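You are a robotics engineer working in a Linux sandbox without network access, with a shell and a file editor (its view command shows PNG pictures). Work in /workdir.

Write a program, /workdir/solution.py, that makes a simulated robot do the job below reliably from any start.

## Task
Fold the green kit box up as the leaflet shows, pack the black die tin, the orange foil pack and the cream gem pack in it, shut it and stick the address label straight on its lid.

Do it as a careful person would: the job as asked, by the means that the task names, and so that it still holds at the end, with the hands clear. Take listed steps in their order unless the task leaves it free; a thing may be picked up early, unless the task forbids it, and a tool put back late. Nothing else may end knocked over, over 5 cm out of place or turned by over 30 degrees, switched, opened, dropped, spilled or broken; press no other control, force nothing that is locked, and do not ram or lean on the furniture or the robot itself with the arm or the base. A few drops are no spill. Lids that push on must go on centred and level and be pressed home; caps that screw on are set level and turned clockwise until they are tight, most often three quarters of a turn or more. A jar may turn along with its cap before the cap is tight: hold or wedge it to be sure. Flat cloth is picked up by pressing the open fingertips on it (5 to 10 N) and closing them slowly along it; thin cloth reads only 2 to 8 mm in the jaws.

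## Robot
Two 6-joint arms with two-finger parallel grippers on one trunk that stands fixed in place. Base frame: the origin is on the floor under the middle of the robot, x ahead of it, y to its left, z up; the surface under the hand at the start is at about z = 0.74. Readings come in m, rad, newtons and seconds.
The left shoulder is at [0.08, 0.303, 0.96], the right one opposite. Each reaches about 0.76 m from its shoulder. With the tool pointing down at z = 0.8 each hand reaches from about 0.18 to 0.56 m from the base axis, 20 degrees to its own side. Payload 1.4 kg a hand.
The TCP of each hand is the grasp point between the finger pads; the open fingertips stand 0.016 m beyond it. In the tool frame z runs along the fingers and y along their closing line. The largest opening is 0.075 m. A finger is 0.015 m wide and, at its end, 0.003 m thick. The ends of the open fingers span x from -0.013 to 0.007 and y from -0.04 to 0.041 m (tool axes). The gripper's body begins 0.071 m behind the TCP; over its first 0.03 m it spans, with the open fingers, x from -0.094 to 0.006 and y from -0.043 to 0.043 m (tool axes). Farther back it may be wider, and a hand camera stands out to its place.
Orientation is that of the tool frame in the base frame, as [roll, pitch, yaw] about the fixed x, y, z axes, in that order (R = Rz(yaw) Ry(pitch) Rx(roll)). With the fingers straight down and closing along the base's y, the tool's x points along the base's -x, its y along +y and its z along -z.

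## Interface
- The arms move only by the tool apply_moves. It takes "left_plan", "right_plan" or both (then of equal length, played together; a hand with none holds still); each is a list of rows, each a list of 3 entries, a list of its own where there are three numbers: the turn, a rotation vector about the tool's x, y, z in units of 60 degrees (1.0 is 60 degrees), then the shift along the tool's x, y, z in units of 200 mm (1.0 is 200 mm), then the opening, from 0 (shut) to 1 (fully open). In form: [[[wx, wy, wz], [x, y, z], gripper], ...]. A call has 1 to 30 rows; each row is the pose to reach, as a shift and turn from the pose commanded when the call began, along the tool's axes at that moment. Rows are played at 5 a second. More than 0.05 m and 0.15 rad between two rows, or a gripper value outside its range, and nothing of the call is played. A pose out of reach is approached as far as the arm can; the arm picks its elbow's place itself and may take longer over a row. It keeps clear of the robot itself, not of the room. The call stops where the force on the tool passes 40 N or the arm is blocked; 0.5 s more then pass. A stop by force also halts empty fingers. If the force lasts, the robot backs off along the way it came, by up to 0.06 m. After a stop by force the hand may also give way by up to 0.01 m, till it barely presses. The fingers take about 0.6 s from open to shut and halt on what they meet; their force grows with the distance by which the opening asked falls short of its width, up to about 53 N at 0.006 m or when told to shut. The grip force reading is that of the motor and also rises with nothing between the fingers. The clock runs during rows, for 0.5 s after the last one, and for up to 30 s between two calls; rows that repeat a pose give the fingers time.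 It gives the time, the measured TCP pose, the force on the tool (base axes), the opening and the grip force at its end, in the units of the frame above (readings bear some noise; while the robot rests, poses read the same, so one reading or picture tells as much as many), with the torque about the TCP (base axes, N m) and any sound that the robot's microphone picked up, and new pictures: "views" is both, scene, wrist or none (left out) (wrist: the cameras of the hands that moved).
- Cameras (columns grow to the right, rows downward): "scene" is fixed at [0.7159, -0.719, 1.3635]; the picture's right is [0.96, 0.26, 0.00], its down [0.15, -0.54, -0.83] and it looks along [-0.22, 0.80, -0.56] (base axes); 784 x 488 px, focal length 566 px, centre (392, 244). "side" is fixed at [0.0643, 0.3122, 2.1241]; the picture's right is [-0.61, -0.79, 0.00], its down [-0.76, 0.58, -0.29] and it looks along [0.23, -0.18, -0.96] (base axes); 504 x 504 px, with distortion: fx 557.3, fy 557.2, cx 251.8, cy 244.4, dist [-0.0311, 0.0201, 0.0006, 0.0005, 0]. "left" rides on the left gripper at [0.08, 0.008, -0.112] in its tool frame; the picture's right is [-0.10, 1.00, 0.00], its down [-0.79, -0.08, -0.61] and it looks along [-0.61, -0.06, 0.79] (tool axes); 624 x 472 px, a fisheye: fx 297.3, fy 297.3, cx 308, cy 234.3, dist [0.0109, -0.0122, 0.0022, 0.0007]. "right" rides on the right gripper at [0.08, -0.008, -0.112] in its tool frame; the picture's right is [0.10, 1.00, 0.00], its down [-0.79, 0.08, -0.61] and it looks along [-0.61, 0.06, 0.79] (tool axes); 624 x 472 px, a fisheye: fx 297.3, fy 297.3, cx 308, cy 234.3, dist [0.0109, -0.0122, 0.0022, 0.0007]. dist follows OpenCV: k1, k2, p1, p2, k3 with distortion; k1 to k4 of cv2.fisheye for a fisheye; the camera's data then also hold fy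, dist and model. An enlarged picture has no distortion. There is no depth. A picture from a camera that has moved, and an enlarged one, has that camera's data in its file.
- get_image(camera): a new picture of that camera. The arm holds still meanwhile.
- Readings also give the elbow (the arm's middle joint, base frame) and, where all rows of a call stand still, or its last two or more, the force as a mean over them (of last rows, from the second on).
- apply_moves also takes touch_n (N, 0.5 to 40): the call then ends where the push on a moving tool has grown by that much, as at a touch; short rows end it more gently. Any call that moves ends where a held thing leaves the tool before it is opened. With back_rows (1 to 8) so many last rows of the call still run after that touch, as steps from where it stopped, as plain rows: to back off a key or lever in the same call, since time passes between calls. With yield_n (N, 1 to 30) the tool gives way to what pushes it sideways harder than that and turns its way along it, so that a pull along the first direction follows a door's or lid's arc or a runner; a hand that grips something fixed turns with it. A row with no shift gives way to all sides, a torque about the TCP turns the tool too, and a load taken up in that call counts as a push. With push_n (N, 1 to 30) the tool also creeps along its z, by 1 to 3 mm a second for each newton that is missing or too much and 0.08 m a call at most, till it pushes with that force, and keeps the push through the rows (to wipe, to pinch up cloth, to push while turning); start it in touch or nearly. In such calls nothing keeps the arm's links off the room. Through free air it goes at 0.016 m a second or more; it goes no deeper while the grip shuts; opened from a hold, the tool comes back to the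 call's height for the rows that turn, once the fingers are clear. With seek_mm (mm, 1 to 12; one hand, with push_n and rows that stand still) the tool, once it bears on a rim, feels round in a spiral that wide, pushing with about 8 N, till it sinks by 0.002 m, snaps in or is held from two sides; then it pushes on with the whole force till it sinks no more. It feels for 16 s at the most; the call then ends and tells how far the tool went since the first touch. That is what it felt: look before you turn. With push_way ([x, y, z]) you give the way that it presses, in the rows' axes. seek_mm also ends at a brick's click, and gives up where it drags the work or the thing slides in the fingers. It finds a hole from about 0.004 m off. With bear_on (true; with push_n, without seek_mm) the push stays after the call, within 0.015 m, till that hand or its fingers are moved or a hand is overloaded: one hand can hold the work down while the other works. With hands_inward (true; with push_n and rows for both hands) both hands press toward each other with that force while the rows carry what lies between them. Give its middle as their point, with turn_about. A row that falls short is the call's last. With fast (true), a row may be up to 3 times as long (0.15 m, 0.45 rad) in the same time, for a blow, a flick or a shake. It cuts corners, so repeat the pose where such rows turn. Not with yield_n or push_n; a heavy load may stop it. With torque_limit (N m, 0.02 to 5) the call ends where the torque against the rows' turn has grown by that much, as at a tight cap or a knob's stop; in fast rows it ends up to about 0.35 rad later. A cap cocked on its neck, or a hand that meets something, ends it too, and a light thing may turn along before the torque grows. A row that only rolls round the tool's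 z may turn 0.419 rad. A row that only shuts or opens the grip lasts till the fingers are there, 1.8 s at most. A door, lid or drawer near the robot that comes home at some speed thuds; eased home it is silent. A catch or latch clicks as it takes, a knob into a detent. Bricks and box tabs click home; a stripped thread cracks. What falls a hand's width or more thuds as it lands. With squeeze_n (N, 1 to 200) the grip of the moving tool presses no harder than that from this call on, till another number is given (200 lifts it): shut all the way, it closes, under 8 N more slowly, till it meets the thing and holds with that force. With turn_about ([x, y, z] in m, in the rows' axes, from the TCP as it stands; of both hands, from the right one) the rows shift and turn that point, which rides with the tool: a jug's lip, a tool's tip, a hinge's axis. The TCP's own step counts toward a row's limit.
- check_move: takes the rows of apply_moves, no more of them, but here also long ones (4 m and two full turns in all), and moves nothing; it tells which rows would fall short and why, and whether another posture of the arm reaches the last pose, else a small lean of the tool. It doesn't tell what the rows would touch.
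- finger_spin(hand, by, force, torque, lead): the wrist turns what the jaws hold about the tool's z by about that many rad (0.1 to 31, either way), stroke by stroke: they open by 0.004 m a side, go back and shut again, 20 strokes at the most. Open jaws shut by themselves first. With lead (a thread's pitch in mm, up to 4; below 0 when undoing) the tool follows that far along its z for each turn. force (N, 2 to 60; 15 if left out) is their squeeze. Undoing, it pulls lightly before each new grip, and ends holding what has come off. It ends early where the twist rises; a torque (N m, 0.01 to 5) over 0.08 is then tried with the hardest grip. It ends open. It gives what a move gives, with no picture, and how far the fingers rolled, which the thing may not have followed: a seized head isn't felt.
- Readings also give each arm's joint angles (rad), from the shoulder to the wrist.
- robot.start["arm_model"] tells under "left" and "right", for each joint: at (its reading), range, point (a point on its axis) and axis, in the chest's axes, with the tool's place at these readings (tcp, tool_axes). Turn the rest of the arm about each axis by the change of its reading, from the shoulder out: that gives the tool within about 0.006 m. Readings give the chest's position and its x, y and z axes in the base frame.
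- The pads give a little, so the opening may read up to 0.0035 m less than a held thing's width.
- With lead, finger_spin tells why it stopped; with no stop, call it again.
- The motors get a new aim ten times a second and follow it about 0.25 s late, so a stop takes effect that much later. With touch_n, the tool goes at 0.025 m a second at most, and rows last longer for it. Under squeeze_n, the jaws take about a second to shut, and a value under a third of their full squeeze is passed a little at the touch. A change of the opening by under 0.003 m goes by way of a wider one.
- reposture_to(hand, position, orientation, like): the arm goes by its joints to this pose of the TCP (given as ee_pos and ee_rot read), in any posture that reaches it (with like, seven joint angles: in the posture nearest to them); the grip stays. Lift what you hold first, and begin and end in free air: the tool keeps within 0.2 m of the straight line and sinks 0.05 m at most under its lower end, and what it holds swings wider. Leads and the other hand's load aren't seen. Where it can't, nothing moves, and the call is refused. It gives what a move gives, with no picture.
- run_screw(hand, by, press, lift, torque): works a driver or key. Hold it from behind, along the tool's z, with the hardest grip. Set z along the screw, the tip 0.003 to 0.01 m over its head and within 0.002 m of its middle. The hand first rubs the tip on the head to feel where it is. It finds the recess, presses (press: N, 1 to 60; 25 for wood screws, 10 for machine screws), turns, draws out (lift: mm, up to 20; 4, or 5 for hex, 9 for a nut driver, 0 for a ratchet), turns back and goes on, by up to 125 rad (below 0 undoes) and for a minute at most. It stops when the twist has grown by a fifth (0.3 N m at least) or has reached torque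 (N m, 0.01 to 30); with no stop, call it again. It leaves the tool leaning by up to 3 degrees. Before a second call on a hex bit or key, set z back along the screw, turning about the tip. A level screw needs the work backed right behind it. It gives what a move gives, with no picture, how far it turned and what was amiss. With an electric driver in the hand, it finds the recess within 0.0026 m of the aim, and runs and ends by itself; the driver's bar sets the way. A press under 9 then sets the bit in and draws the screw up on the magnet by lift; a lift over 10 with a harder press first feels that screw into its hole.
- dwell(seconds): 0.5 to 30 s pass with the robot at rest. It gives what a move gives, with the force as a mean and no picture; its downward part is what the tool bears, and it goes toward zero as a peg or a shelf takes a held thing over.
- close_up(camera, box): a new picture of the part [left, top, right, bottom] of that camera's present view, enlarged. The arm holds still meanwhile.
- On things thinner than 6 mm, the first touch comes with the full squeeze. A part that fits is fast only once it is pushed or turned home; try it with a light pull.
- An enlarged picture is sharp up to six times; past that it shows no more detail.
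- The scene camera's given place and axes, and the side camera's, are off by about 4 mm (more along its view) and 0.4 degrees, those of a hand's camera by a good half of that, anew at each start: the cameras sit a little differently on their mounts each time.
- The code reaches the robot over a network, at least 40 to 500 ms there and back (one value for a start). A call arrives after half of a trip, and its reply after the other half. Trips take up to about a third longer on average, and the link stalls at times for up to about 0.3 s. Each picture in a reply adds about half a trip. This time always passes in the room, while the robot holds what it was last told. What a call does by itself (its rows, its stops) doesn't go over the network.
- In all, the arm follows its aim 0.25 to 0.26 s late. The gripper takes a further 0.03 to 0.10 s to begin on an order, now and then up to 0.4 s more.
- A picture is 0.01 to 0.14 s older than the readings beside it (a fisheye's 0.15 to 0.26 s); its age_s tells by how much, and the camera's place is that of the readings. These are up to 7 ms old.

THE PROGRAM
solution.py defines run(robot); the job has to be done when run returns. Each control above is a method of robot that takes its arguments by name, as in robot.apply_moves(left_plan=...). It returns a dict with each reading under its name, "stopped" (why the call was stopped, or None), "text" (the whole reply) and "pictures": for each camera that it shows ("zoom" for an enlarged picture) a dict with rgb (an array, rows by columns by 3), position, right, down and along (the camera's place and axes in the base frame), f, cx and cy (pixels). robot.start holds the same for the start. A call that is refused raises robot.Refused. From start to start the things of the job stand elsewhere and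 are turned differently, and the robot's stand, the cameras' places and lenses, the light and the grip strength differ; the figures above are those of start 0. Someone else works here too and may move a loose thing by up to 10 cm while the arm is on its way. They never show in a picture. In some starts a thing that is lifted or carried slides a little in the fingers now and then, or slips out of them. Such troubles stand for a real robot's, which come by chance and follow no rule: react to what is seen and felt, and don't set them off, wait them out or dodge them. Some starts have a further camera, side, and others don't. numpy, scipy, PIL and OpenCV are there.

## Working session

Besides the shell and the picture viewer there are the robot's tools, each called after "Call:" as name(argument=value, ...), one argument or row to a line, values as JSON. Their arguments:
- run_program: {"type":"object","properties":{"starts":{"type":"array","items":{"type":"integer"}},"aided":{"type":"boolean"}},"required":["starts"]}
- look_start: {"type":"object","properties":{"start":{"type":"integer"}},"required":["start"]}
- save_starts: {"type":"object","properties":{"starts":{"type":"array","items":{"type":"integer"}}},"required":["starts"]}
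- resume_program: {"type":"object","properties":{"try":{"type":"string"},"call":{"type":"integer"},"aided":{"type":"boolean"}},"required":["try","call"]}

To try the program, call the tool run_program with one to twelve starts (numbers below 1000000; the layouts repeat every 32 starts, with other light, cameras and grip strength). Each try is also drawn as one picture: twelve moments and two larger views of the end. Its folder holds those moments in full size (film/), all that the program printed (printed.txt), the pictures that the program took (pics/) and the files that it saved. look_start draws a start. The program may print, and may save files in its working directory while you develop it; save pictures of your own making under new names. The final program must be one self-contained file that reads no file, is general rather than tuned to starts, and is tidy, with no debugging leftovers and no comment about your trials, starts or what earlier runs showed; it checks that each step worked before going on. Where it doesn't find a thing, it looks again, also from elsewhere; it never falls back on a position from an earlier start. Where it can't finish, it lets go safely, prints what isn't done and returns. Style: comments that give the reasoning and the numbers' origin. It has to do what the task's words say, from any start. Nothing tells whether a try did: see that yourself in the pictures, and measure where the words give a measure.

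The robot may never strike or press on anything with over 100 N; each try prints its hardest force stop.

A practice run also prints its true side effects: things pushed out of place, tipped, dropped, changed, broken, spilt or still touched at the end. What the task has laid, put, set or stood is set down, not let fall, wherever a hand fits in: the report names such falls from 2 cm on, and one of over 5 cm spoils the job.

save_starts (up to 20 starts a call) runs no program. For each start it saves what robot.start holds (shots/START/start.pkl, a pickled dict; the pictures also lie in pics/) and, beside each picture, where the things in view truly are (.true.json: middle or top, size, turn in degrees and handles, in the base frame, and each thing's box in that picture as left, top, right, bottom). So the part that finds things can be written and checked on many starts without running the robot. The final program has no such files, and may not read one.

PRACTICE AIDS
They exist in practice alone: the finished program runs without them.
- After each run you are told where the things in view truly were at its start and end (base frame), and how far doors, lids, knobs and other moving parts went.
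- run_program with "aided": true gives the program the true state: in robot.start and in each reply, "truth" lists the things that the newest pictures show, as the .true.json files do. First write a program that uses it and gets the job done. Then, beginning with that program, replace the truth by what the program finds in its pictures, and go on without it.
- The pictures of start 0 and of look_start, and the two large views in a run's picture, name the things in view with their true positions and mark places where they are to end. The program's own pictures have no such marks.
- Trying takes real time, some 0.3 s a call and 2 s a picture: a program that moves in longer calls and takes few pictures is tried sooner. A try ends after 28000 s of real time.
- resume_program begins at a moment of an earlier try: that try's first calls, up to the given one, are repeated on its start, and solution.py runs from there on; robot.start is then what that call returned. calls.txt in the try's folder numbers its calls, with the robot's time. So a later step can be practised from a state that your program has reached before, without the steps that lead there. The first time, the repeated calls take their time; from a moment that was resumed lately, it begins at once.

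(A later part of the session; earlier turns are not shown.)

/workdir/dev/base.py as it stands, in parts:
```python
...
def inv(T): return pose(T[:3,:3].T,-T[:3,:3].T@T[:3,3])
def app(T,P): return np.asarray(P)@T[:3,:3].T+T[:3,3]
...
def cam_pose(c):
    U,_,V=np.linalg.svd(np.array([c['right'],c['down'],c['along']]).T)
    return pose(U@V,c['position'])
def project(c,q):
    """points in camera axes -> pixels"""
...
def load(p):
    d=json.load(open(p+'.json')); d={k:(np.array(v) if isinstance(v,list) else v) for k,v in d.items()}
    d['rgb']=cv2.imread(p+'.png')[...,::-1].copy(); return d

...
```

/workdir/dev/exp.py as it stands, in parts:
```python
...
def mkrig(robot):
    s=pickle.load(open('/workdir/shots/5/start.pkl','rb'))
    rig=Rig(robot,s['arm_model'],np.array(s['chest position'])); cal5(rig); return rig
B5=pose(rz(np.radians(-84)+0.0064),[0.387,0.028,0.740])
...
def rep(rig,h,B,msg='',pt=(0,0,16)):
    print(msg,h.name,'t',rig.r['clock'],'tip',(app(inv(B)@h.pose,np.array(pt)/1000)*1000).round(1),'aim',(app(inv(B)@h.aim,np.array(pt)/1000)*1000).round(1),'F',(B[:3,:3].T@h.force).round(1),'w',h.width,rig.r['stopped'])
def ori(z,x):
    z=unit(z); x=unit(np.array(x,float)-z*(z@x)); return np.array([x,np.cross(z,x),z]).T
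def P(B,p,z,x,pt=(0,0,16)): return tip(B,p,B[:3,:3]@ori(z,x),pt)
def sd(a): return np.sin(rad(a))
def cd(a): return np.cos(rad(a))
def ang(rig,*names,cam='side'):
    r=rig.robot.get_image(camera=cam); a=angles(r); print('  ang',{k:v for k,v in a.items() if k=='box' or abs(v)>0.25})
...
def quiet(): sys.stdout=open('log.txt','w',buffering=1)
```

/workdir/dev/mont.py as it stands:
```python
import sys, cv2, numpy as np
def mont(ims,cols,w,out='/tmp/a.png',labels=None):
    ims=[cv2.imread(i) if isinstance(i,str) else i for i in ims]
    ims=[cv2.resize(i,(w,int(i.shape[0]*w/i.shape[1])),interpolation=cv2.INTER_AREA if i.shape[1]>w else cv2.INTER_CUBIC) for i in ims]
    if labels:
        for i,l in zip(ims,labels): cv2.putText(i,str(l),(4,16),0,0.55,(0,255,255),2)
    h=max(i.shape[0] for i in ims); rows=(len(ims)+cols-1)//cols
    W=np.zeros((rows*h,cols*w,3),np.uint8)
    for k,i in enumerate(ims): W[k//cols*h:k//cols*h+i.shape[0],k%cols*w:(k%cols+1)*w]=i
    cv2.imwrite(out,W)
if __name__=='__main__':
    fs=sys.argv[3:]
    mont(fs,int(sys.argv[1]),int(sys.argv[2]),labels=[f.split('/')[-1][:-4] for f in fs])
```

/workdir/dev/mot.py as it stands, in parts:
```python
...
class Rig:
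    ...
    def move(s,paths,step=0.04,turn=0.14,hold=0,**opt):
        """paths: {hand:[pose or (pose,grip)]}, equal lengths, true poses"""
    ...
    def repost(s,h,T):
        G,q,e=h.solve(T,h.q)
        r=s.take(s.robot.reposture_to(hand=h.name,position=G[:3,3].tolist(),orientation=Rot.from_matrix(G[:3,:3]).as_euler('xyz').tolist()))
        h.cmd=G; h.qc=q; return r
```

Call:
resume_program(
  try="012_start5",
  call=50,
  aided=true,
)

```text
start 5: the program ran to its end; ended at 164 s after 24 calls; force stops 0; side effects: kit box is still touched; picture: runs/013_start5/film.png
truly, at the start (base frame, m): green kit box middle [0.387, 0.028, 0.741], turned -84.0 degrees; black die tin middle [0.506, 0.355, 0.757], turned -84.0 degrees; green kit box inside top [0.391, 0.028, 0.743], turned -84.0 degrees; orange foil pack middle [0.411, 0.351, 0.758], turned -87.0 degrees; cream gem pack middle [0.321, 0.347, 0.757], turned -91.0 degrees; address label middle [0.447, -0.397, 0.815], turned -86.0 degrees; label feeder middle [0.485, -0.394, 0.777], turned -86.0 degrees; green kit box left inner wall middle [0.365, 0.235, 0.741], turned to 0.0 degrees (shut 90.0, open 0.0); green kit box left wall top middle [0.369, 0.198, 0.741], turned to 0.0 degrees (shut 90.0, open 0.0); green kit box left outer wall middle [0.373, 0.16, 0.741], turned to 0.0 degrees (shut 90.0, open 0.0); green kit box left front ear middle [0.28, 0.14, 0.741], turned to -0.0 degrees (shut 90.0, open 0.0); kit goods board middle [0.411, 0.351, 0.744], turned -87.0 degrees; green kit box left back ear middle [0.469, 0.16, 0.741], turned to 0.0 degrees (shut 90.0, open 0.0); green kit box right inner wall middle [0.409, -0.179, 0.741], turned to 0.0 degrees (shut 90.0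, open 0.0); green kit box front wall middle [0.292, 0.018, 0.741], turned to 0.0 degrees (shut 90.0, open 0.0); green kit box right wall top middle [0.405, -0.142, 0.741], turned to 0.0 degrees (shut 90.0, open 0.0)
truly, at the end (base frame, m): green kit box middle [0.391, 0.022, 0.741], turned -84.0 degrees; black die tin middle [0.506, 0.355, 0.757], turned -84.0 degrees; green kit box inside top [0.395, 0.023, 0.743], turned -84.0 degrees; orange foil pack middle [0.411, 0.351, 0.758], turned -87.0 degrees; cream gem pack middle [0.321, 0.347, 0.757], turned -91.0 degrees; address label middle [0.447, -0.397, 0.815], turned -86.0 degrees; green kit box right front ear middle [0.306, -0.075, 0.768], turned to 103.7 degrees (shut 90.0, open 0.0); green kit box left outer wall middle [0.378, 0.154, 0.742], turned to 0.1 degrees (shut 90.0, open 0.0); green kit box left front ear middle [0.284, 0.134, 0.742], turned to 0.0 degrees (shut 90.0, open 0.0); green kit box front wall middle [0.296, 0.012, 0.741], turned to 0.0 degrees (shut 90.0, open 0.0); green kit box right outer wall middle [0.405, -0.11, 0.742], turned to 0.0 degrees (shut 90.0, open 0.0); green kit box left wall top middle [0.374, 0.192, 0.742], turned to -0.0 degrees (shut 90.0, open 0.0); green kit box right wall top middle [0.409, -0.148, 0.742], turned to -0.0 degrees (shut 90.0, open 0.0); green kit box right inner wall middle [0.412, -0.185, 0.742], turned to -0.0 degrees (shut 90.0, open 0.0); green kit box left back ear middle [0.473, 0.154, 0.742], turned to 0.0 degrees (shut 90.0, open 0.0); green kit box back wall middle [0.487, 0.032, 0.742], turned to 0.0 degrees (shut 90.0, open 0.0)
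truly, parts that move: green kit box left inner wall turns from 90 (shut) to 0 (open) degrees: 0 at the start, 0 to 0 on the way, -0 at the end; green kit box left wall top turns from 90 (shut) to 0 (open) degrees: 0 at the start, 0 to 0 on the way, -0 at the end; green kit box left outer wall turns from 90 (shut) to 0 (open) degrees: 0 at the start, 0 to 0.1 on the way, 0.1 at the end; green kit box left front ear turns from 90 (shut) to 0 (open) degrees: -0 at the start, -0 to -0 on the way, 0 at the end; green kit box left back ear turns from 90 (shut) to 0 (open) degrees: 0 at the start, 0 to 0 on the way, 0 at the end; green kit box right inner wall turns from 90 (shut) to 0 (open) degrees: 0 at the start, 0 to 0 on the way, -0 at the end; green kit box front wall turns from 90 (shut) to 0 (open) degrees: 0 at the start, 0 to 0.1 on the way, 0 at the end; green kit box right wall top turns from 90 (shut) to 0 (open) degrees: 0 at the start, 0 to 0 on the way, -0 at the end
```

```bash
cd /workdir; d=$(ls -d runs/* | tail -1); echo $d; cat $d/log.txt | sed "s/'box': ([^)]*), //"
```

```text
runs/013_start5
 right t 83.2 tip [128.2 -95.9  26.8] aim [129.1 -95.   26.2] F [-1.1 -2.2  1.9] w 0.0 None
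  ang {'right front ear': 90.3}
  ang {'right front ear': 90.3}
 right t 98.2 tip [ 52.2 -96.2  15. ] aim [ 54.2 -95.   11.8] F [ 1.3 -2.   2.2] w 0.0 None
  ang {'right front ear': 164.3}
  ang {'right front ear': 94.6}
 right t 105.2 tip [ 52.9 -97.5  17.3] aim [ 54.2 -95.   11.8] F [ 1.4 -2.4  2.7] w 0.0 None
  ang {'right front ear': 161.1}
  ang {'right front ear': 96.1}
 right t 121.2 tip [ 49.9 -96.4   9.5] aim [ 52.9 -95.    0.8] F [ 4.5 -2.   7.4] w 0.0 None
  ang {'right front ear': 172.0}
  ang {'right front ear': 100.2}
 right t 128.5 tip [ 49.5 -96.8   9. ] aim [ 52.9 -95.    0.8] F [ 3.2 -2.3  6.6] w 0.0 None
  ang {'right front ear': 172.0}
  ang {'right front ear': 103.7}
  ang {'right front ear': 103.7}
```

```bash
cd /workdir
cat > /tmp/top.py <<'EOF'
import sys; sys.path.insert(0,'/workdir/dev')
from base import *
from mont import mont
ims=[]
for s in range(20):
    d=pickle.load(open(f'shots/{s}/start.pkl','rb')); c=d['pictures'].get('side',d['pictures']['scene'])
    ys=np.arange(0.7,-0.7,-0.0036); xs=np.arange(1.0,0.0,-0.0036); Y,X=np.meshgrid(ys,xs)
    uv=project(c,app(inv(cam_pose(c)),np.stack([X,Y,0*X+0.74],-1))).astype(np.float32)
    im=cv2.remap(c['rgb'][...,::-1].copy(),uv[...,0],uv[...,1],cv2.INTER_LINEAR); im=np.clip(im*(200/np.percentile(im,95)),0,255).astype(np.uint8)
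    for x in (0.2,0.3,0.7): cv2.line(im,(0,int((1-x)/0.0036)),(400,int((1-x)/0.0036)),(255,0,255),1)
    for y in (-0.3,0,0.3): cv2.line(im,(int((0.7-y)/0.0036),0),(int((0.7-y)/0.0036),400),(255,0,255),1)
    ims.append(im)
mont(ims,5,389,labels=[str(i) for i in range(20)])
EOF
python3 /tmp/top.py
```

```text
(no output)
```

View /tmp/a.png

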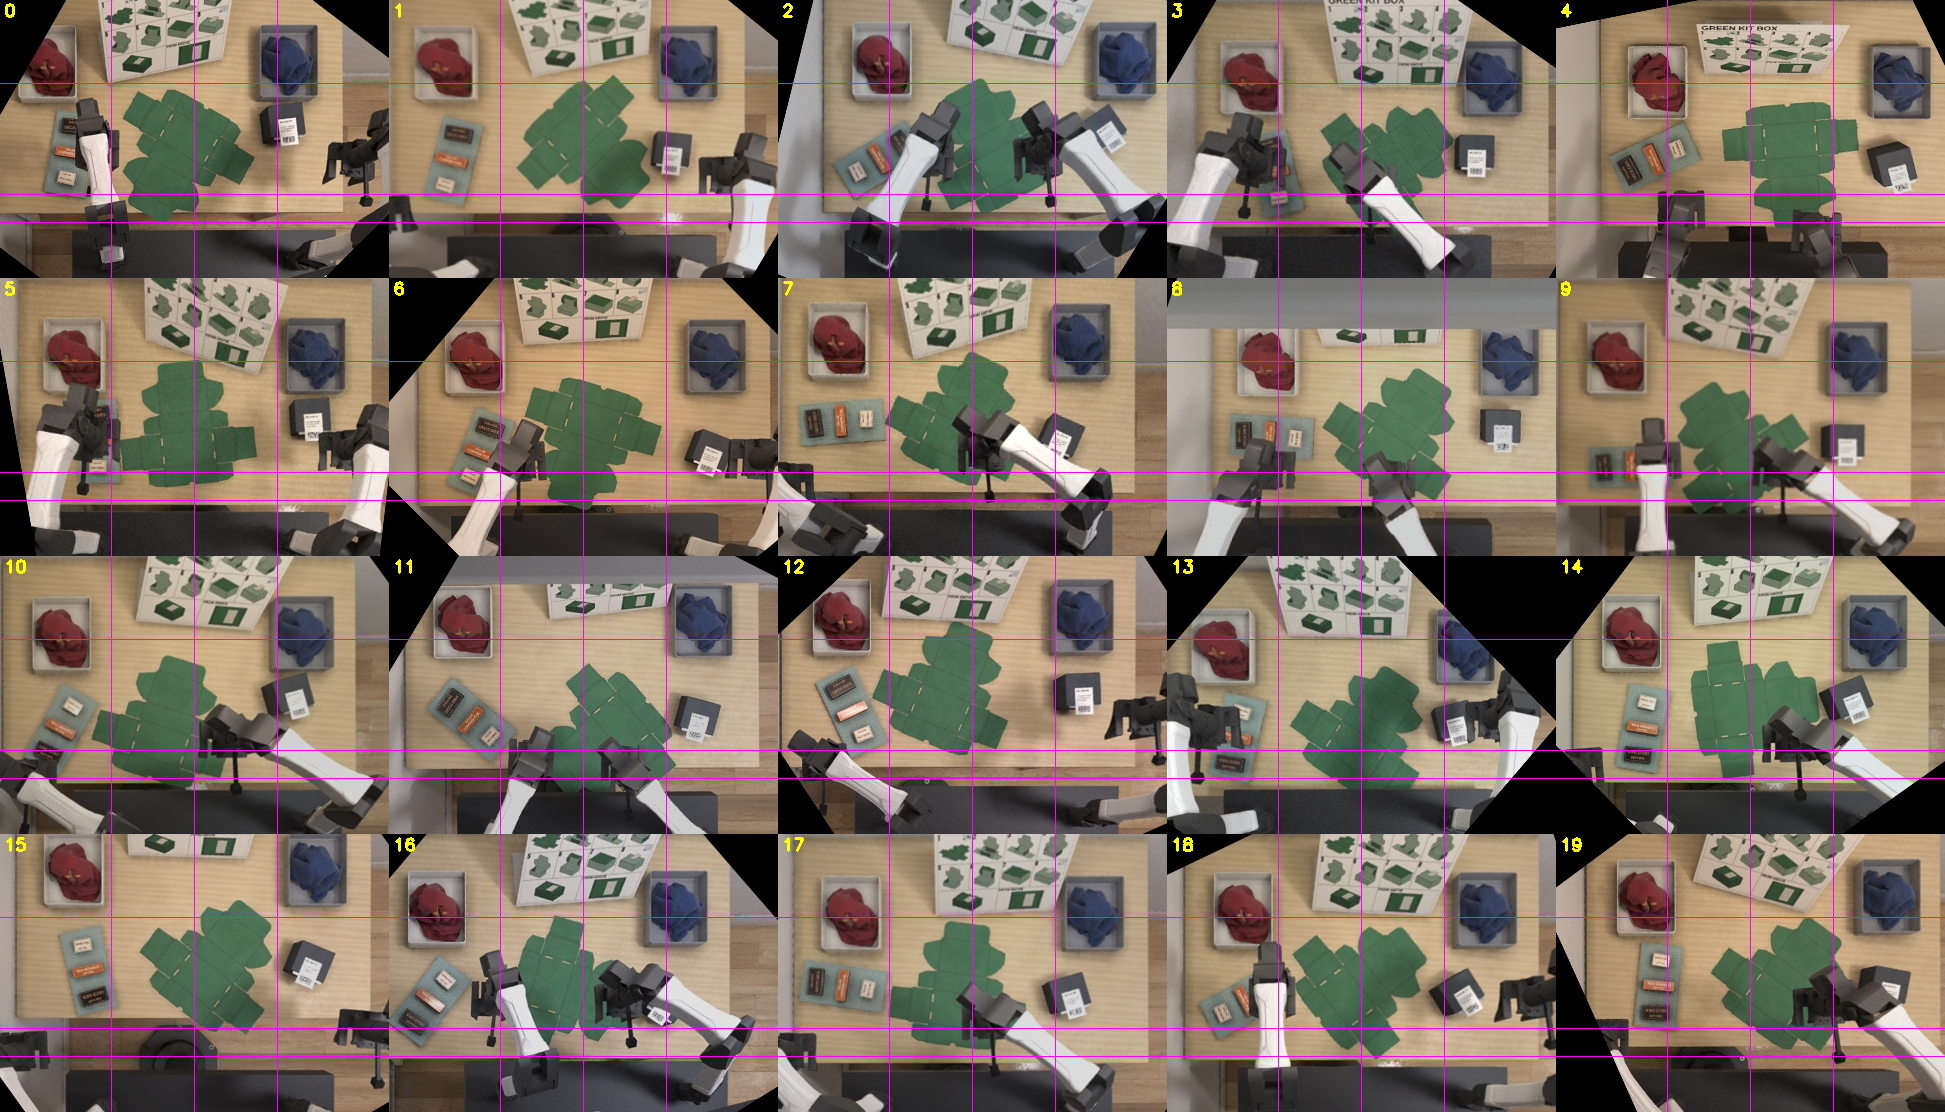

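```bash
cd /workdir
cat > solution.py <<'EOF'
import sys
sys.path.insert(0,'/workdir/dev')
from exp import *
def flap(rig,h,B,hinge,out,length,cam,top,squeeze=6):
    out=np.array(out,float); hinge=np.array(hinge,float); up=np.array([0,0,1.])
    def at(b,w,dz,shift=0):
        z=-out*sd(b)-up*cd(b); R=ori(z,cam); sg=-np.sign(R[:,1]@out)
        return (P(B,hinge+up*dz+out*shift,z,cam,(0,sg*(w/2+1),16)),w/75)
    w0=min(75,length+7); w1=length-4
    rig.move({h:[at(2,w0,60,-1),at(2,w0,14,-1)]})
    rig.move({h:[at(2,w0,-3,-1)]},step=0.004,hold=1); rep(rig,h,B)
    rig.move({h:[at(2,w1,-3,-1)]},hold=5,squeeze_n=squeeze); rep(rig,h,B); ang(rig,cam=h.name)
    w=h.width*1000
    for b in (10,25,top):
        rig.move({h:[(at(2-b,w,-3,-1)[0],w1/75)]},turn=0.07); rep(rig,h,B); ang(rig,cam=h.name)
    rig.move({h:[at(2-top,75,3,-1),at(2-top,75,70,-30)]},step=0.02); ang(rig,cam=h.name)
    rig.move({h:[at(2,75,100,0)]})
def run(robot):
    quiet()
    rig=mkrig(robot); L,R=rig.L,rig.R; B=B5
    rig.repost(R,P(B,(200,0,120),(0,0,-1),(0,-1,0)))
    flap(rig,R,B,(173,0,0),(1,0,0),67,(0,-1,0),40)
    rig.move({R:[P(B,(60,-100,100),(0,0,-1),(1,0,0))]})
    flap(rig,R,B,(60,-61.5,0),(0,-1,0),68,(1,0,0),30)
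    rig.move({R:[P(B,(108,95,80),(0,0,-1),(1,0,0))]})
    flap(rig,R,B,(110,60,0),(0,1,0),65,(1,0,0),50)
EOF
```

```text
(no output)
```

Call:
run_program(
  starts=[5],
  aided=true,
)

```text
start 5: the program crashed; ended at 16 s after 11 calls; force stops 0; side effects: kit box right roll is still touched; kit box right inner is still touched; picture: runs/014_start5/film.png
truly, at the start (base frame, m): green kit box middle [0.387, 0.028, 0.741], turned -84.0 degrees; black die tin middle [0.506, 0.355, 0.757], turned -84.0 degrees; green kit box inside top [0.391, 0.028, 0.743], turned -84.0 degrees; orange foil pack middle [0.411, 0.351, 0.758], turned -87.0 degrees; cream gem pack middle [0.321, 0.347, 0.757], turned -91.0 degrees; address label middle [0.447, -0.397, 0.815], turned -86.0 degrees; label feeder middle [0.485, -0.394, 0.777], turned -86.0 degrees; green kit box left inner wall middle [0.365, 0.235, 0.741], turned to 0.0 degrees (shut 90.0, open 0.0); green kit box left wall top middle [0.369, 0.198, 0.741], turned to 0.0 degrees (shut 90.0, open 0.0); green kit box left outer wall middle [0.373, 0.16, 0.741], turned to 0.0 degrees (shut 90.0, open 0.0); green kit box left front ear middle [0.28, 0.14, 0.741], turned to -0.0 degrees (shut 90.0, open 0.0); kit goods board middle [0.411, 0.351, 0.744], turned -87.0 degrees; green kit box left back ear middle [0.469, 0.16, 0.741], turned to 0.0 degrees (shut 90.0, open 0.0); green kit box right inner wall middle [0.409, -0.179, 0.741], turned to 0.0 degrees (shut 90.0, open 0.0); green kit box front wall middle [0.292, 0.018, 0.741], turned to 0.0 degrees (shut 90.0, open 0.0); green kit box right wall top middle [0.405, -0.142, 0.741], turned to 0.0 degrees (shut 90.0, open 0.0)
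truly, at the end (base frame, m): green kit box middle [0.387, 0.028, 0.742], turned -84.0 degrees; black die tin middle [0.506, 0.355, 0.757], turned -84.0 degrees; green kit box inside top [0.391, 0.029, 0.743], turned -84.0 degrees; orange foil pack middle [0.411, 0.351, 0.758], turned -87.0 degrees; cream gem pack middle [0.321, 0.347, 0.757], turned -91.0 degrees; address label middle [0.447, -0.397, 0.815], turned -86.0 degrees; green kit box right inner wall middle [0.409, -0.179, 0.742], turned to 0.6 degrees (shut 90.0, open 0.0); green kit box right wall top middle [0.405, -0.142, 0.742], turned to -0.6 degrees (shut 90.0, open 0.0); green kit box right outer wall middle [0.401, -0.104, 0.742], turned to 0.0 degrees (shut 90.0, open 0.0); green kit box right back ear middle [0.494, -0.084, 0.742], turned to 0.0 degrees (shut 90.0, open 0.0); green kit box right front ear middle [0.306, -0.104, 0.742], turned to 0.0 degrees (shut 90.0, open 0.0); green kit box right lid wing middle [0.589, -0.064, 0.742], turned to 0.0 degrees (shut 90.0, open 0.0); green kit box back wall middle [0.483, 0.038, 0.742], turned to -0.0 degrees (shut 90.0, open 0.0); green kit box front wall middle [0.292, 0.018, 0.742], turned to 0.0 degrees (shut 90.0, open 0.0); label feeder middle [0.485, -0.394, 0.777], turned -86.0 degrees; green kit box lid middle [0.576, 0.048, 0.741], turned to 0.0 degrees (shut 90.0, open 0.0)
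truly, parts that move: green kit box left inner wall turns from 90 (shut) to 0 (open) degrees: 0 at the start, 0 to 0 on the way, -0 at the end; green kit box left wall top turns from 90 (shut) to 0 (open) degrees: 0 at the start, 0 to 0 on the way, 0 at the end; green kit box left outer wall turns from 90 (shut) to 0 (open) degrees: 0 at the start, 0 to 0 on the way, 0 at the end; green kit box left front ear turns from 90 (shut) to 0 (open) degrees: -0 at the start, -0 to -0 on the way, -0 at the end; green kit box left back ear turns from 90 (shut) to 0 (open) degrees: 0 at the start, 0 to 0 on the way, 0 at the end; green kit box right inner wall turns from 90 (shut) to 0 (open) degrees: 0 at the start, 0 to 7.6 on the way, 0.6 at the end; green kit box front wall turns from 90 (shut) to 0 (open) degrees: 0 at the start, 0 to 0 on the way, 0 at the end; green kit box right wall top turns from 90 (shut) to 0 (open) degrees: 0 at the start, -0.6 to 2.1 on the way, -0.6 at the end
Traceback (most recent call last):
  File "solution.py", line 22, in run
    flap(rig,R,B,(173,0,0),(1,0,0),67,(0,-1,0),40)
    ~~~~^^^^^^^^^^^^^^^^^^^^^^^^^^^^^^^^^^^^^^^^^^
  File "solution.py", line 16, in flap
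    rig.move({h:[at(2-top,75,3,-1),at(2-top,75,70,-30)]},step=0.02); ang(rig,cam=h.name)
    ~~~~~~~~^^^^^^^^^^^^^^^^^^^^^^^^^^^^^^^^^^^^^^^^^^^^^^^^^^^^^^^
  File "/workdir/dev/mot.py", line 49, in move
    if e>1e-3: raise RuntimeError(f'{h.name} cannot reach {T[:3,3]} {e} {q}')
               ^^^^^^^^^^^^^^^^^^^^^^^^^^^^^^^^^^^^^^^^^^^^^^^^^^^^^^^^^^^^^^
RuntimeError: right cannot reach [ 0.4051 -0.1345  0.8463] 0.00809193064118034 [0.6218 1.0585 0.9252 1.5359 2.1633 0.6439]
```

```bash
cd /workdir; d=$(ls -d runs/* | tail -1); echo $d; cat $d/log.txt | sed "s/'box': ([^)]*), //"; tail -3 $d/printed.txt
```

```text
runs/014_start5
 right t 5.4 tip [209.7  -0.2   0.6] aim [210.   -0.   -4.3] F [ 0.8 -0.5  5. ] w 0.075 None
 right t 7.6 tip [205.5  -0.5   0.3] aim [204.5  -0.   -4.1] F [ 4.  -2.6  7.6] w 0.0665 None
  ang {'box': ([0.387, 0.028, 0.742], -84.0, 0)}
 right t 9.8 tip [205.6   0.2   5.9] aim [205.9   0.    1.8] F [ 3.1 -2.8  7.8] w 0.0665 None
  ang {'right inner wall': 7.6, 'right wall top': 2.1}
 right t 12.5 tip [204.5  -0.3  14.1] aim [203.5   0.   10.4] F [ 2.  -2.4  6.1] w 0.0621 None
  ang {'right inner wall': 0.6, 'right wall top': -0.6}
 right t 14.9 tip [200.1  -0.3  22.2] aim [199.    0.   18.1] F [ 2.4 -4.3  5.1] w 0.0621 None
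  ang {'right inner wall': 0.6, 'right wall top': -0.6}
    if e>1e-3: raise RuntimeError(f'{h.name} cannot reach {T[:3,3]} {e} {q}')
               ^^^^^^^^^^^^^^^^^^^^^^^^^^^^^^^^^^^^^^^^^^^^^^^^^^^^^^^^^^^^^^
RuntimeError: right cannot reach [ 0.4051 -0.1345  0.8463] 0.00809193064118034 [0.6218 1.0585 0.9252 1.5359 2.1633 0.6439]
```

```bash
cd /workdir; ls; ls dev; ls runs | tail -5; cat solution.py
```

```text
dev
pics
runs
shots
solution.py
start0
__pycache__
base.py
exp.py
fit0.py
fit1.py
mont.py
mot.py
rect0.py
010_start5
011_start5
012_start5
013_start5
014_start5
import sys
sys.path.insert(0,'/workdir/dev')
from exp import *
def flap(rig,h,B,hinge,out,length,cam,top,squeeze=6):
    out=np.array(out,float); hinge=np.array(hinge,float); up=np.array([0,0,1.])
    def at(b,w,dz,shift=0):
        z=-out*sd(b)-up*cd(b); R=ori(z,cam); sg=-np.sign(R[:,1]@out)
        return (P(B,hinge+up*dz+out*shift,z,cam,(0,sg*(w/2+1),16)),w/75)
    w0=min(75,length+7); w1=length-4
    rig.move({h:[at(2,w0,60,-1),at(2,w0,14,-1)]})
    rig.move({h:[at(2,w0,-3,-1)]},step=0.004,hold=1); rep(rig,h,B)
    rig.move({h:[at(2,w1,-3,-1)]},hold=5,squeeze_n=squeeze); rep(rig,h,B); ang(rig,cam=h.name)
    w=h.width*1000
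    for b in (10,25,top):
        rig.move({h:[(at(2-b,w,-3,-1)[0],w1/75)]},turn=0.07); rep(rig,h,B); ang(rig,cam=h.name)
    rig.move({h:[at(2-top,75,3,-1),at(2-top,75,70,-30)]},step=0.02); ang(rig,cam=h.name)
    rig.move({h:[at(2,75,100,0)]})
def run(robot):
    quiet()
    rig=mkrig(robot); L,R=rig.L,rig.R; B=B5
    rig.repost(R,P(B,(200,0,120),(0,0,-1),(0,-1,0)))
    flap(rig,R,B,(173,0,0),(1,0,0),67,(0,-1,0),40)
    rig.move({R:[P(B,(60,-100,100),(0,0,-1),(1,0,0))]})
    flap(rig,R,B,(60,-61.5,0),(0,-1,0),68,(1,0,0),30)
    rig.move({R:[P(B,(108,95,80),(0,0,-1),(1,0,0))]})
    flap(rig,R,B,(110,60,0),(0,1,0),65,(1,0,0),50)
```

```bash
cd /workdir/dev; cat base.py mot.py exp.py
```

```text
import numpy as np, cv2, pickle, json, time
from scipy.spatial.transform import Rotation as Rot
np.set_printoptions(precision=4, suppress=True, linewidth=200)

def rv(v): return Rot.from_rotvec(v).as_matrix()
def logr(R): return Rot.from_matrix(R).as_rotvec()
def rz(a): return rv([0,0,a])
def pose(R=None,p=None):
    T=np.eye(4)
    if R is not None: T[:3,:3]=R
    if p is not None: T[:3,3]=p
    return T
def inv(T): return pose(T[:3,:3].T,-T[:3,:3].T@T[:3,3])
def app(T,P): return np.asarray(P)@T[:3,:3].T+T[:3,3]
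def unit(v): v=np.asarray(v,float); return v/np.linalg.norm(v)
def read_pose(r,h): return pose(Rot.from_euler('xyz',r[h+'_ee_rot']).as_matrix(),r[h+'_ee_pos'])
def cam_pose(c):
    U,_,V=np.linalg.svd(np.array([c['right'],c['down'],c['along']]).T)
    return pose(U@V,c['position'])
def project(c,q):
    """points in camera axes -> pixels"""
    q=np.asarray(q,float); m=c.get('model')
    if m=='fisheye':
        r=np.hypot(q[...,0],q[...,1]); t=np.arctan2(r,q[...,2]); k=c['dist']; t2=t*t
        d=t*(1+t2*(k[0]+t2*(k[1]+t2*(k[2]+t2*k[3]))))
        xy=q[...,:2]*(d/np.maximum(r,1e-9))[...,None]
    else:
        xy=q[...,:2]/np.maximum(q[...,2:],1e-6)
        if m=='radial':
            k=c['dist']; x,y=xy[...,0],xy[...,1]; r2=np.minimum(x*x+y*y,4)
            g=1+r2*(k[0]+r2*(k[1]+r2*k[4]))
            xy=np.stack([x*g+2*k[2]*x*y+k[3]*(r2+2*x*x),y*g+k[2]*(r2+2*y*y)+2*k[3]*x*y],-1)
    return xy*[c['f'],c.get('fy',c['f'])]+[c['cx'],c['cy']]
def load(p):
    d=json.load(open(p+'.json')); d={k:(np.array(v) if isinstance(v,list) else v) for k,v in d.items()}
    d['rgb']=cv2.imread(p+'.png')[...,::-1].copy(); return d

J6=[0,1,3,4,5,6]
class Kin:
    def __init__(s,m,chest):
        s.q0=np.array(m['at'])[J6]; s.lim=np.array(m['range'])[J6]
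        s.pt=np.array(m['point'])[J6]+chest; ax=np.array(m['axis'])[J6]; s.ax=ax/np.linalg.norm(ax,axis=1)[:,None]
        U,_,V=np.linalg.svd(np.array(m['tool_axes']).T); s.T0=pose(U@V,np.array(m['tcp'])+chest)
        s.K=[np.array([[0,-a[2],a[1]],[a[2],0,-a[0]],[-a[1],a[0],0]]) for a in s.ax]; s.K2=[k@k for k in s.K]
    def fk(s,q,jac=False):
        R=np.eye(3); p=np.zeros(3); A=np.empty((6,3)); P=np.empty((6,3))
        for i in range(6):
            A[i]=R@s.ax[i]; P[i]=R@s.pt[i]+p
            d=q[i]-s.q0[i]; Ri=np.eye(3)+np.sin(d)*s.K[i]+(1-np.cos(d))*s.K2[i]
            R=R@Ri; p=P[i]-R@s.pt[i]
        T=pose(R,p)@s.T0
        if jac: return T,np.vstack([np.cross(A,T[:3,3]-P).T,A.T]),P
        return T
    def ik(s,T,q,n=40):
        q=np.array(q,float)
        for _ in range(n):
            F,J,_p=s.fk(q,True); e=np.r_[T[:3,3]-F[:3,3],0.2*logr(T[:3,:3]@F[:3,:3].T)]
            if np.linalg.norm(e)<1e-5: break
            J[3:]*=0.2
            dq=J.T@np.linalg.solve(J@J.T+1e-5*np.eye(6),e); dq*=min(1,0.4/np.abs(dq).max())
            q=np.clip(q+dq,s.lim[:,0],s.lim[:,1])
        return q,np.linalg.norm(e)
def joints(r,h): return np.array(r[h+'_joint angles'])[J6]
DOWN=np.diag([-1.,1,-1])
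def down(yaw=0,tilt=0,roll=0):
    """fingers down; yaw (deg) about the vertical, tilt>0 points the fingers away from the camera side, roll about the tool's x"""
    return rz(np.radians(yaw))@rv([0,-np.radians(tilt),0])@rv([np.radians(roll),0,0])@DOWN
from base import *
def dT(x): return pose(rv(x[:3]),x[3:6])
def between(A,B,t): return pose(A[:3,:3]@rv(logr(A[:3,:3].T@B[:3,:3])*t),A[:3,3]+(B[:3,3]-A[:3,3])*t)
def gravity(k,q):
    T,J,P=k.fk(q,True); A=J[3:].T
    pts=[(P[1]+P[2])/2,P[2],(P[2]+P[3])/2,P[3],P[4],P[5],app(T,[-0.03,0,-0.09])]; m=[0.6,0.6,0.5,0.45,0.4,0.4,0.6]; first=[1,1,2,2,3,4,5]
    tau=np.zeros(6)
    for p,mm,f in zip(pts,m,first):
        tau[:f+1]+=(A[:f+1]*np.cross(p-P[:f+1],[0,0,-9.81*mm])).sum(1)
    return tau
class Hand:
    def __init__(s,name,start,model,chest):
        s.name=name; s.kin=Kin(model[name],chest); s.cal=np.zeros(30); s.update(start); s.cmd=s.read.copy(); s.qc=s.q.copy(); s.grip=min(1.0,start[name+'_width']/0.075)
    def update(s,r):
        s.read=read_pose(r,s.name); s.q=joints(r,s.name); s.width=r[s.name+'_width']; s.force=np.array(r[s.name+'_wrist_force'])
    def true_of(s,q):
        y=s.cal; tau=gravity(s.kin,q); P=s.kin.fk(q+y[:6]+y[12:18]*tau+y[18:24]*np.tanh(tau/0.1))
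        return pose(None,s.kin.pt[0])@dT(y[24:30])@pose(None,-s.kin.pt[0])@P
    @property
    def pose(s): return s.true_of(s.q)@inv(s.kin.fk(s.q))@s.read
    @property
    def aim(s): return s.true_of(s.qc)
    def solve(s,T,q):
        for _ in range(3):
            G=T@inv(s.true_of(q))@s.kin.fk(q); q,e=s.kin.ik(G,q)
        return G,q,e
class Rig:
    def __init__(s,robot,model=None,chest=None):
        s.robot=robot; st=robot.start; s.r=st
        model=model or st['arm_model']; chest=np.array(st['chest position']) if chest is None else chest
        s.L=Hand('left',st,model,chest); s.R=Hand('right',st,model,chest); s.hands=[s.L,s.R]
    def take(s,r):
        s.r=r
        for h in s.hands: h.update(r)
        return r
    def move(s,paths,step=0.04,turn=0.14,hold=0,**opt):
        """paths: {hand:[pose or (pose,grip)]}, equal lengths, true poses"""
        n=len(next(iter(paths.values()))); seq={h:[] for h in paths}; cur={h:(h.aim,h.grip) for h in paths}
        for i in range(n):
            nxt={h:(p[i] if isinstance(p[i],tuple) else (p[i],cur[h][1])) for h,p in paths.items()}
            k=int(max(1,*[np.ceil(max(np.linalg.norm(nxt[h][0][:3,3]-cur[h][0][:3,3])/step,np.linalg.norm(logr(cur[h][0][:3,:3].T@nxt[h][0][:3,:3]))/turn)-1e-6) for h in paths]))
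            for h in paths: seq[h]+=[(between(cur[h][0],nxt[h][0],j/k),cur[h][1]+(nxt[h][1]-cur[h][1])*j/k) for j in range(1,k+1)]
            cur=nxt
        sol={}
        for h in paths:
            seq[h]+=[seq[h][-1]]*hold; q=h.qc; sol[h]=[]
            for T,g in seq[h]:
                G,q,e=h.solve(T,q)
                if e>1e-3: raise RuntimeError(f'{h.name} cannot reach {T[:3,3]} {e} {q}')
                sol[h].append((G,q,g))
        n=len(sol[h])
        for a in range(0,n,30):
            plan={}
            for h in paths:
                plan[h.name+'_plan']=[[(logr((inv(h.cmd)@G)[:3,:3])/np.radians(60)).tolist(),((inv(h.cmd)@G)[:3,3]/0.2).tolist(),float(np.clip(g,0,1))] for G,q,g in sol[h][a:a+30]]
            r=s.take(s.robot.apply_moves(**plan,**opt))
            for h in paths: h.cmd,h.qc,h.grip=sol[h][a:a+30][-1]
            extra=[l for l in r['text'].split('\n') if not l.startswith(('left_','right_','chest','clock','truth')) and 'joints allow' not in l and 'stops so far' not in l]
            if extra: print('   ',extra)
            if r['stopped'] or 'push_n' in opt or 'yield_n' in opt or 'out of reach' in r['text']:
                for h in paths: h.cmd=h.read.copy(); h.qc=h.q.copy()
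                if r['stopped']: break
        return r
    def repost(s,h,T):
        G,q,e=h.solve(T,h.q)
        r=s.take(s.robot.reposture_to(hand=h.name,position=G[:3,3].tolist(),orientation=Rot.from_matrix(G[:3,:3]).as_euler('xyz').tolist()))
        h.cmd=G; h.qc=q; return r
from mot import *
import os
rad=np.radians
def cal5(rig):
    d=np.radians
    rig.L.cal=np.r_[d([-0.63,0.12,0.12,0.69,-1.36,0.8]),d([-0.03,-0.01,-0.01]),[-0.0002,0.0019,-0.001],d([0,0.02,0.06,0.22,0.07,-0.02]),d([0,0,0,0.17,0.07,-0.17]),d([0.34,-0.82,0.02]),[0.0024,0.0013,-0.0008]]
    rig.R.cal=np.r_[d([-0.1,-0.65,0.45,-2.27,-1.58,-1.69]),d([-0.07,0.11,0.04]),[0.001,0.0008,0.002],d([0,0.04,0,0.16,-0.03,0]),d([0,-0.02,0.01,0.2,0.09,0.02]),d([-0.13,-0.24,0]),[-0.0061,-0.0021,-0.0002]]
def mkrig(robot):
    s=pickle.load(open('/workdir/shots/5/start.pkl','rb'))
    rig=Rig(robot,s['arm_model'],np.array(s['chest position'])); cal5(rig); return rig
B5=pose(rz(np.radians(-84)+0.0064),[0.387,0.028,0.740])
def angles(r):
    o={}
    for t in r.get('truth',[]):
        if 'now' in t: o[t['name'][14:]]=t['now']
        elif t['name']=='green kit box': o['box']=(t['centre'],t['yaw'],t['tilt'])
    return o
def snap(rig,cam='scene',at=(0.39,0.028,0.78),half=0.2):
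    c=rig.robot.start['pictures'].get(cam) if 'pictures' in rig.robot.start and cam in rig.robot.start['pictures'] else pickle.load(open('/workdir/shots/5/start.pkl','rb'))['pictures'][cam]
    q=app(inv(cam_pose(c)),at); uv=project(c,q); w=half/q[2]*c['f']; H,W=c['rgb'].shape[:2]; h=w*H/W
    r=rig.robot.close_up(camera=cam,box=[int(max(0,uv[0]-w)),int(max(0,uv[1]-h)),int(min(W,uv[0]+w)),int(min(H,uv[1]+h))])
    print('  snap',angles(r)); return r
def tip(B,p,R,pt=(0,0,16)):
    """tool pose with tool point pt (mm) at box point p (mm); R in world axes"""
    return pose(R,app(B,np.array(p)/1000)-R@(np.array(pt)/1000))
def rep(rig,h,B,msg='',pt=(0,0,16)):
    print(msg,h.name,'t',rig.r['clock'],'tip',(app(inv(B)@h.pose,np.array(pt)/1000)*1000).round(1),'aim',(app(inv(B)@h.aim,np.array(pt)/1000)*1000).round(1),'F',(B[:3,:3].T@h.force).round(1),'w',h.width,rig.r['stopped'])
def ori(z,x):
    z=unit(z); x=unit(np.array(x,float)-z*(z@x)); return np.array([x,np.cross(z,x),z]).T
def P(B,p,z,x,pt=(0,0,16)): return tip(B,p,B[:3,:3]@ori(z,x),pt)
def sd(a): return np.sin(rad(a))
def cd(a): return np.cos(rad(a))
def ang(rig,*names,cam='side'):
    r=rig.robot.get_image(camera=cam); a=angles(r); print('  ang',{k:v for k,v in a.items() if k=='box' or abs(v)>0.25})
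import sys
def quiet(): sys.stdout=open('log.txt','w',buffering=1)
```

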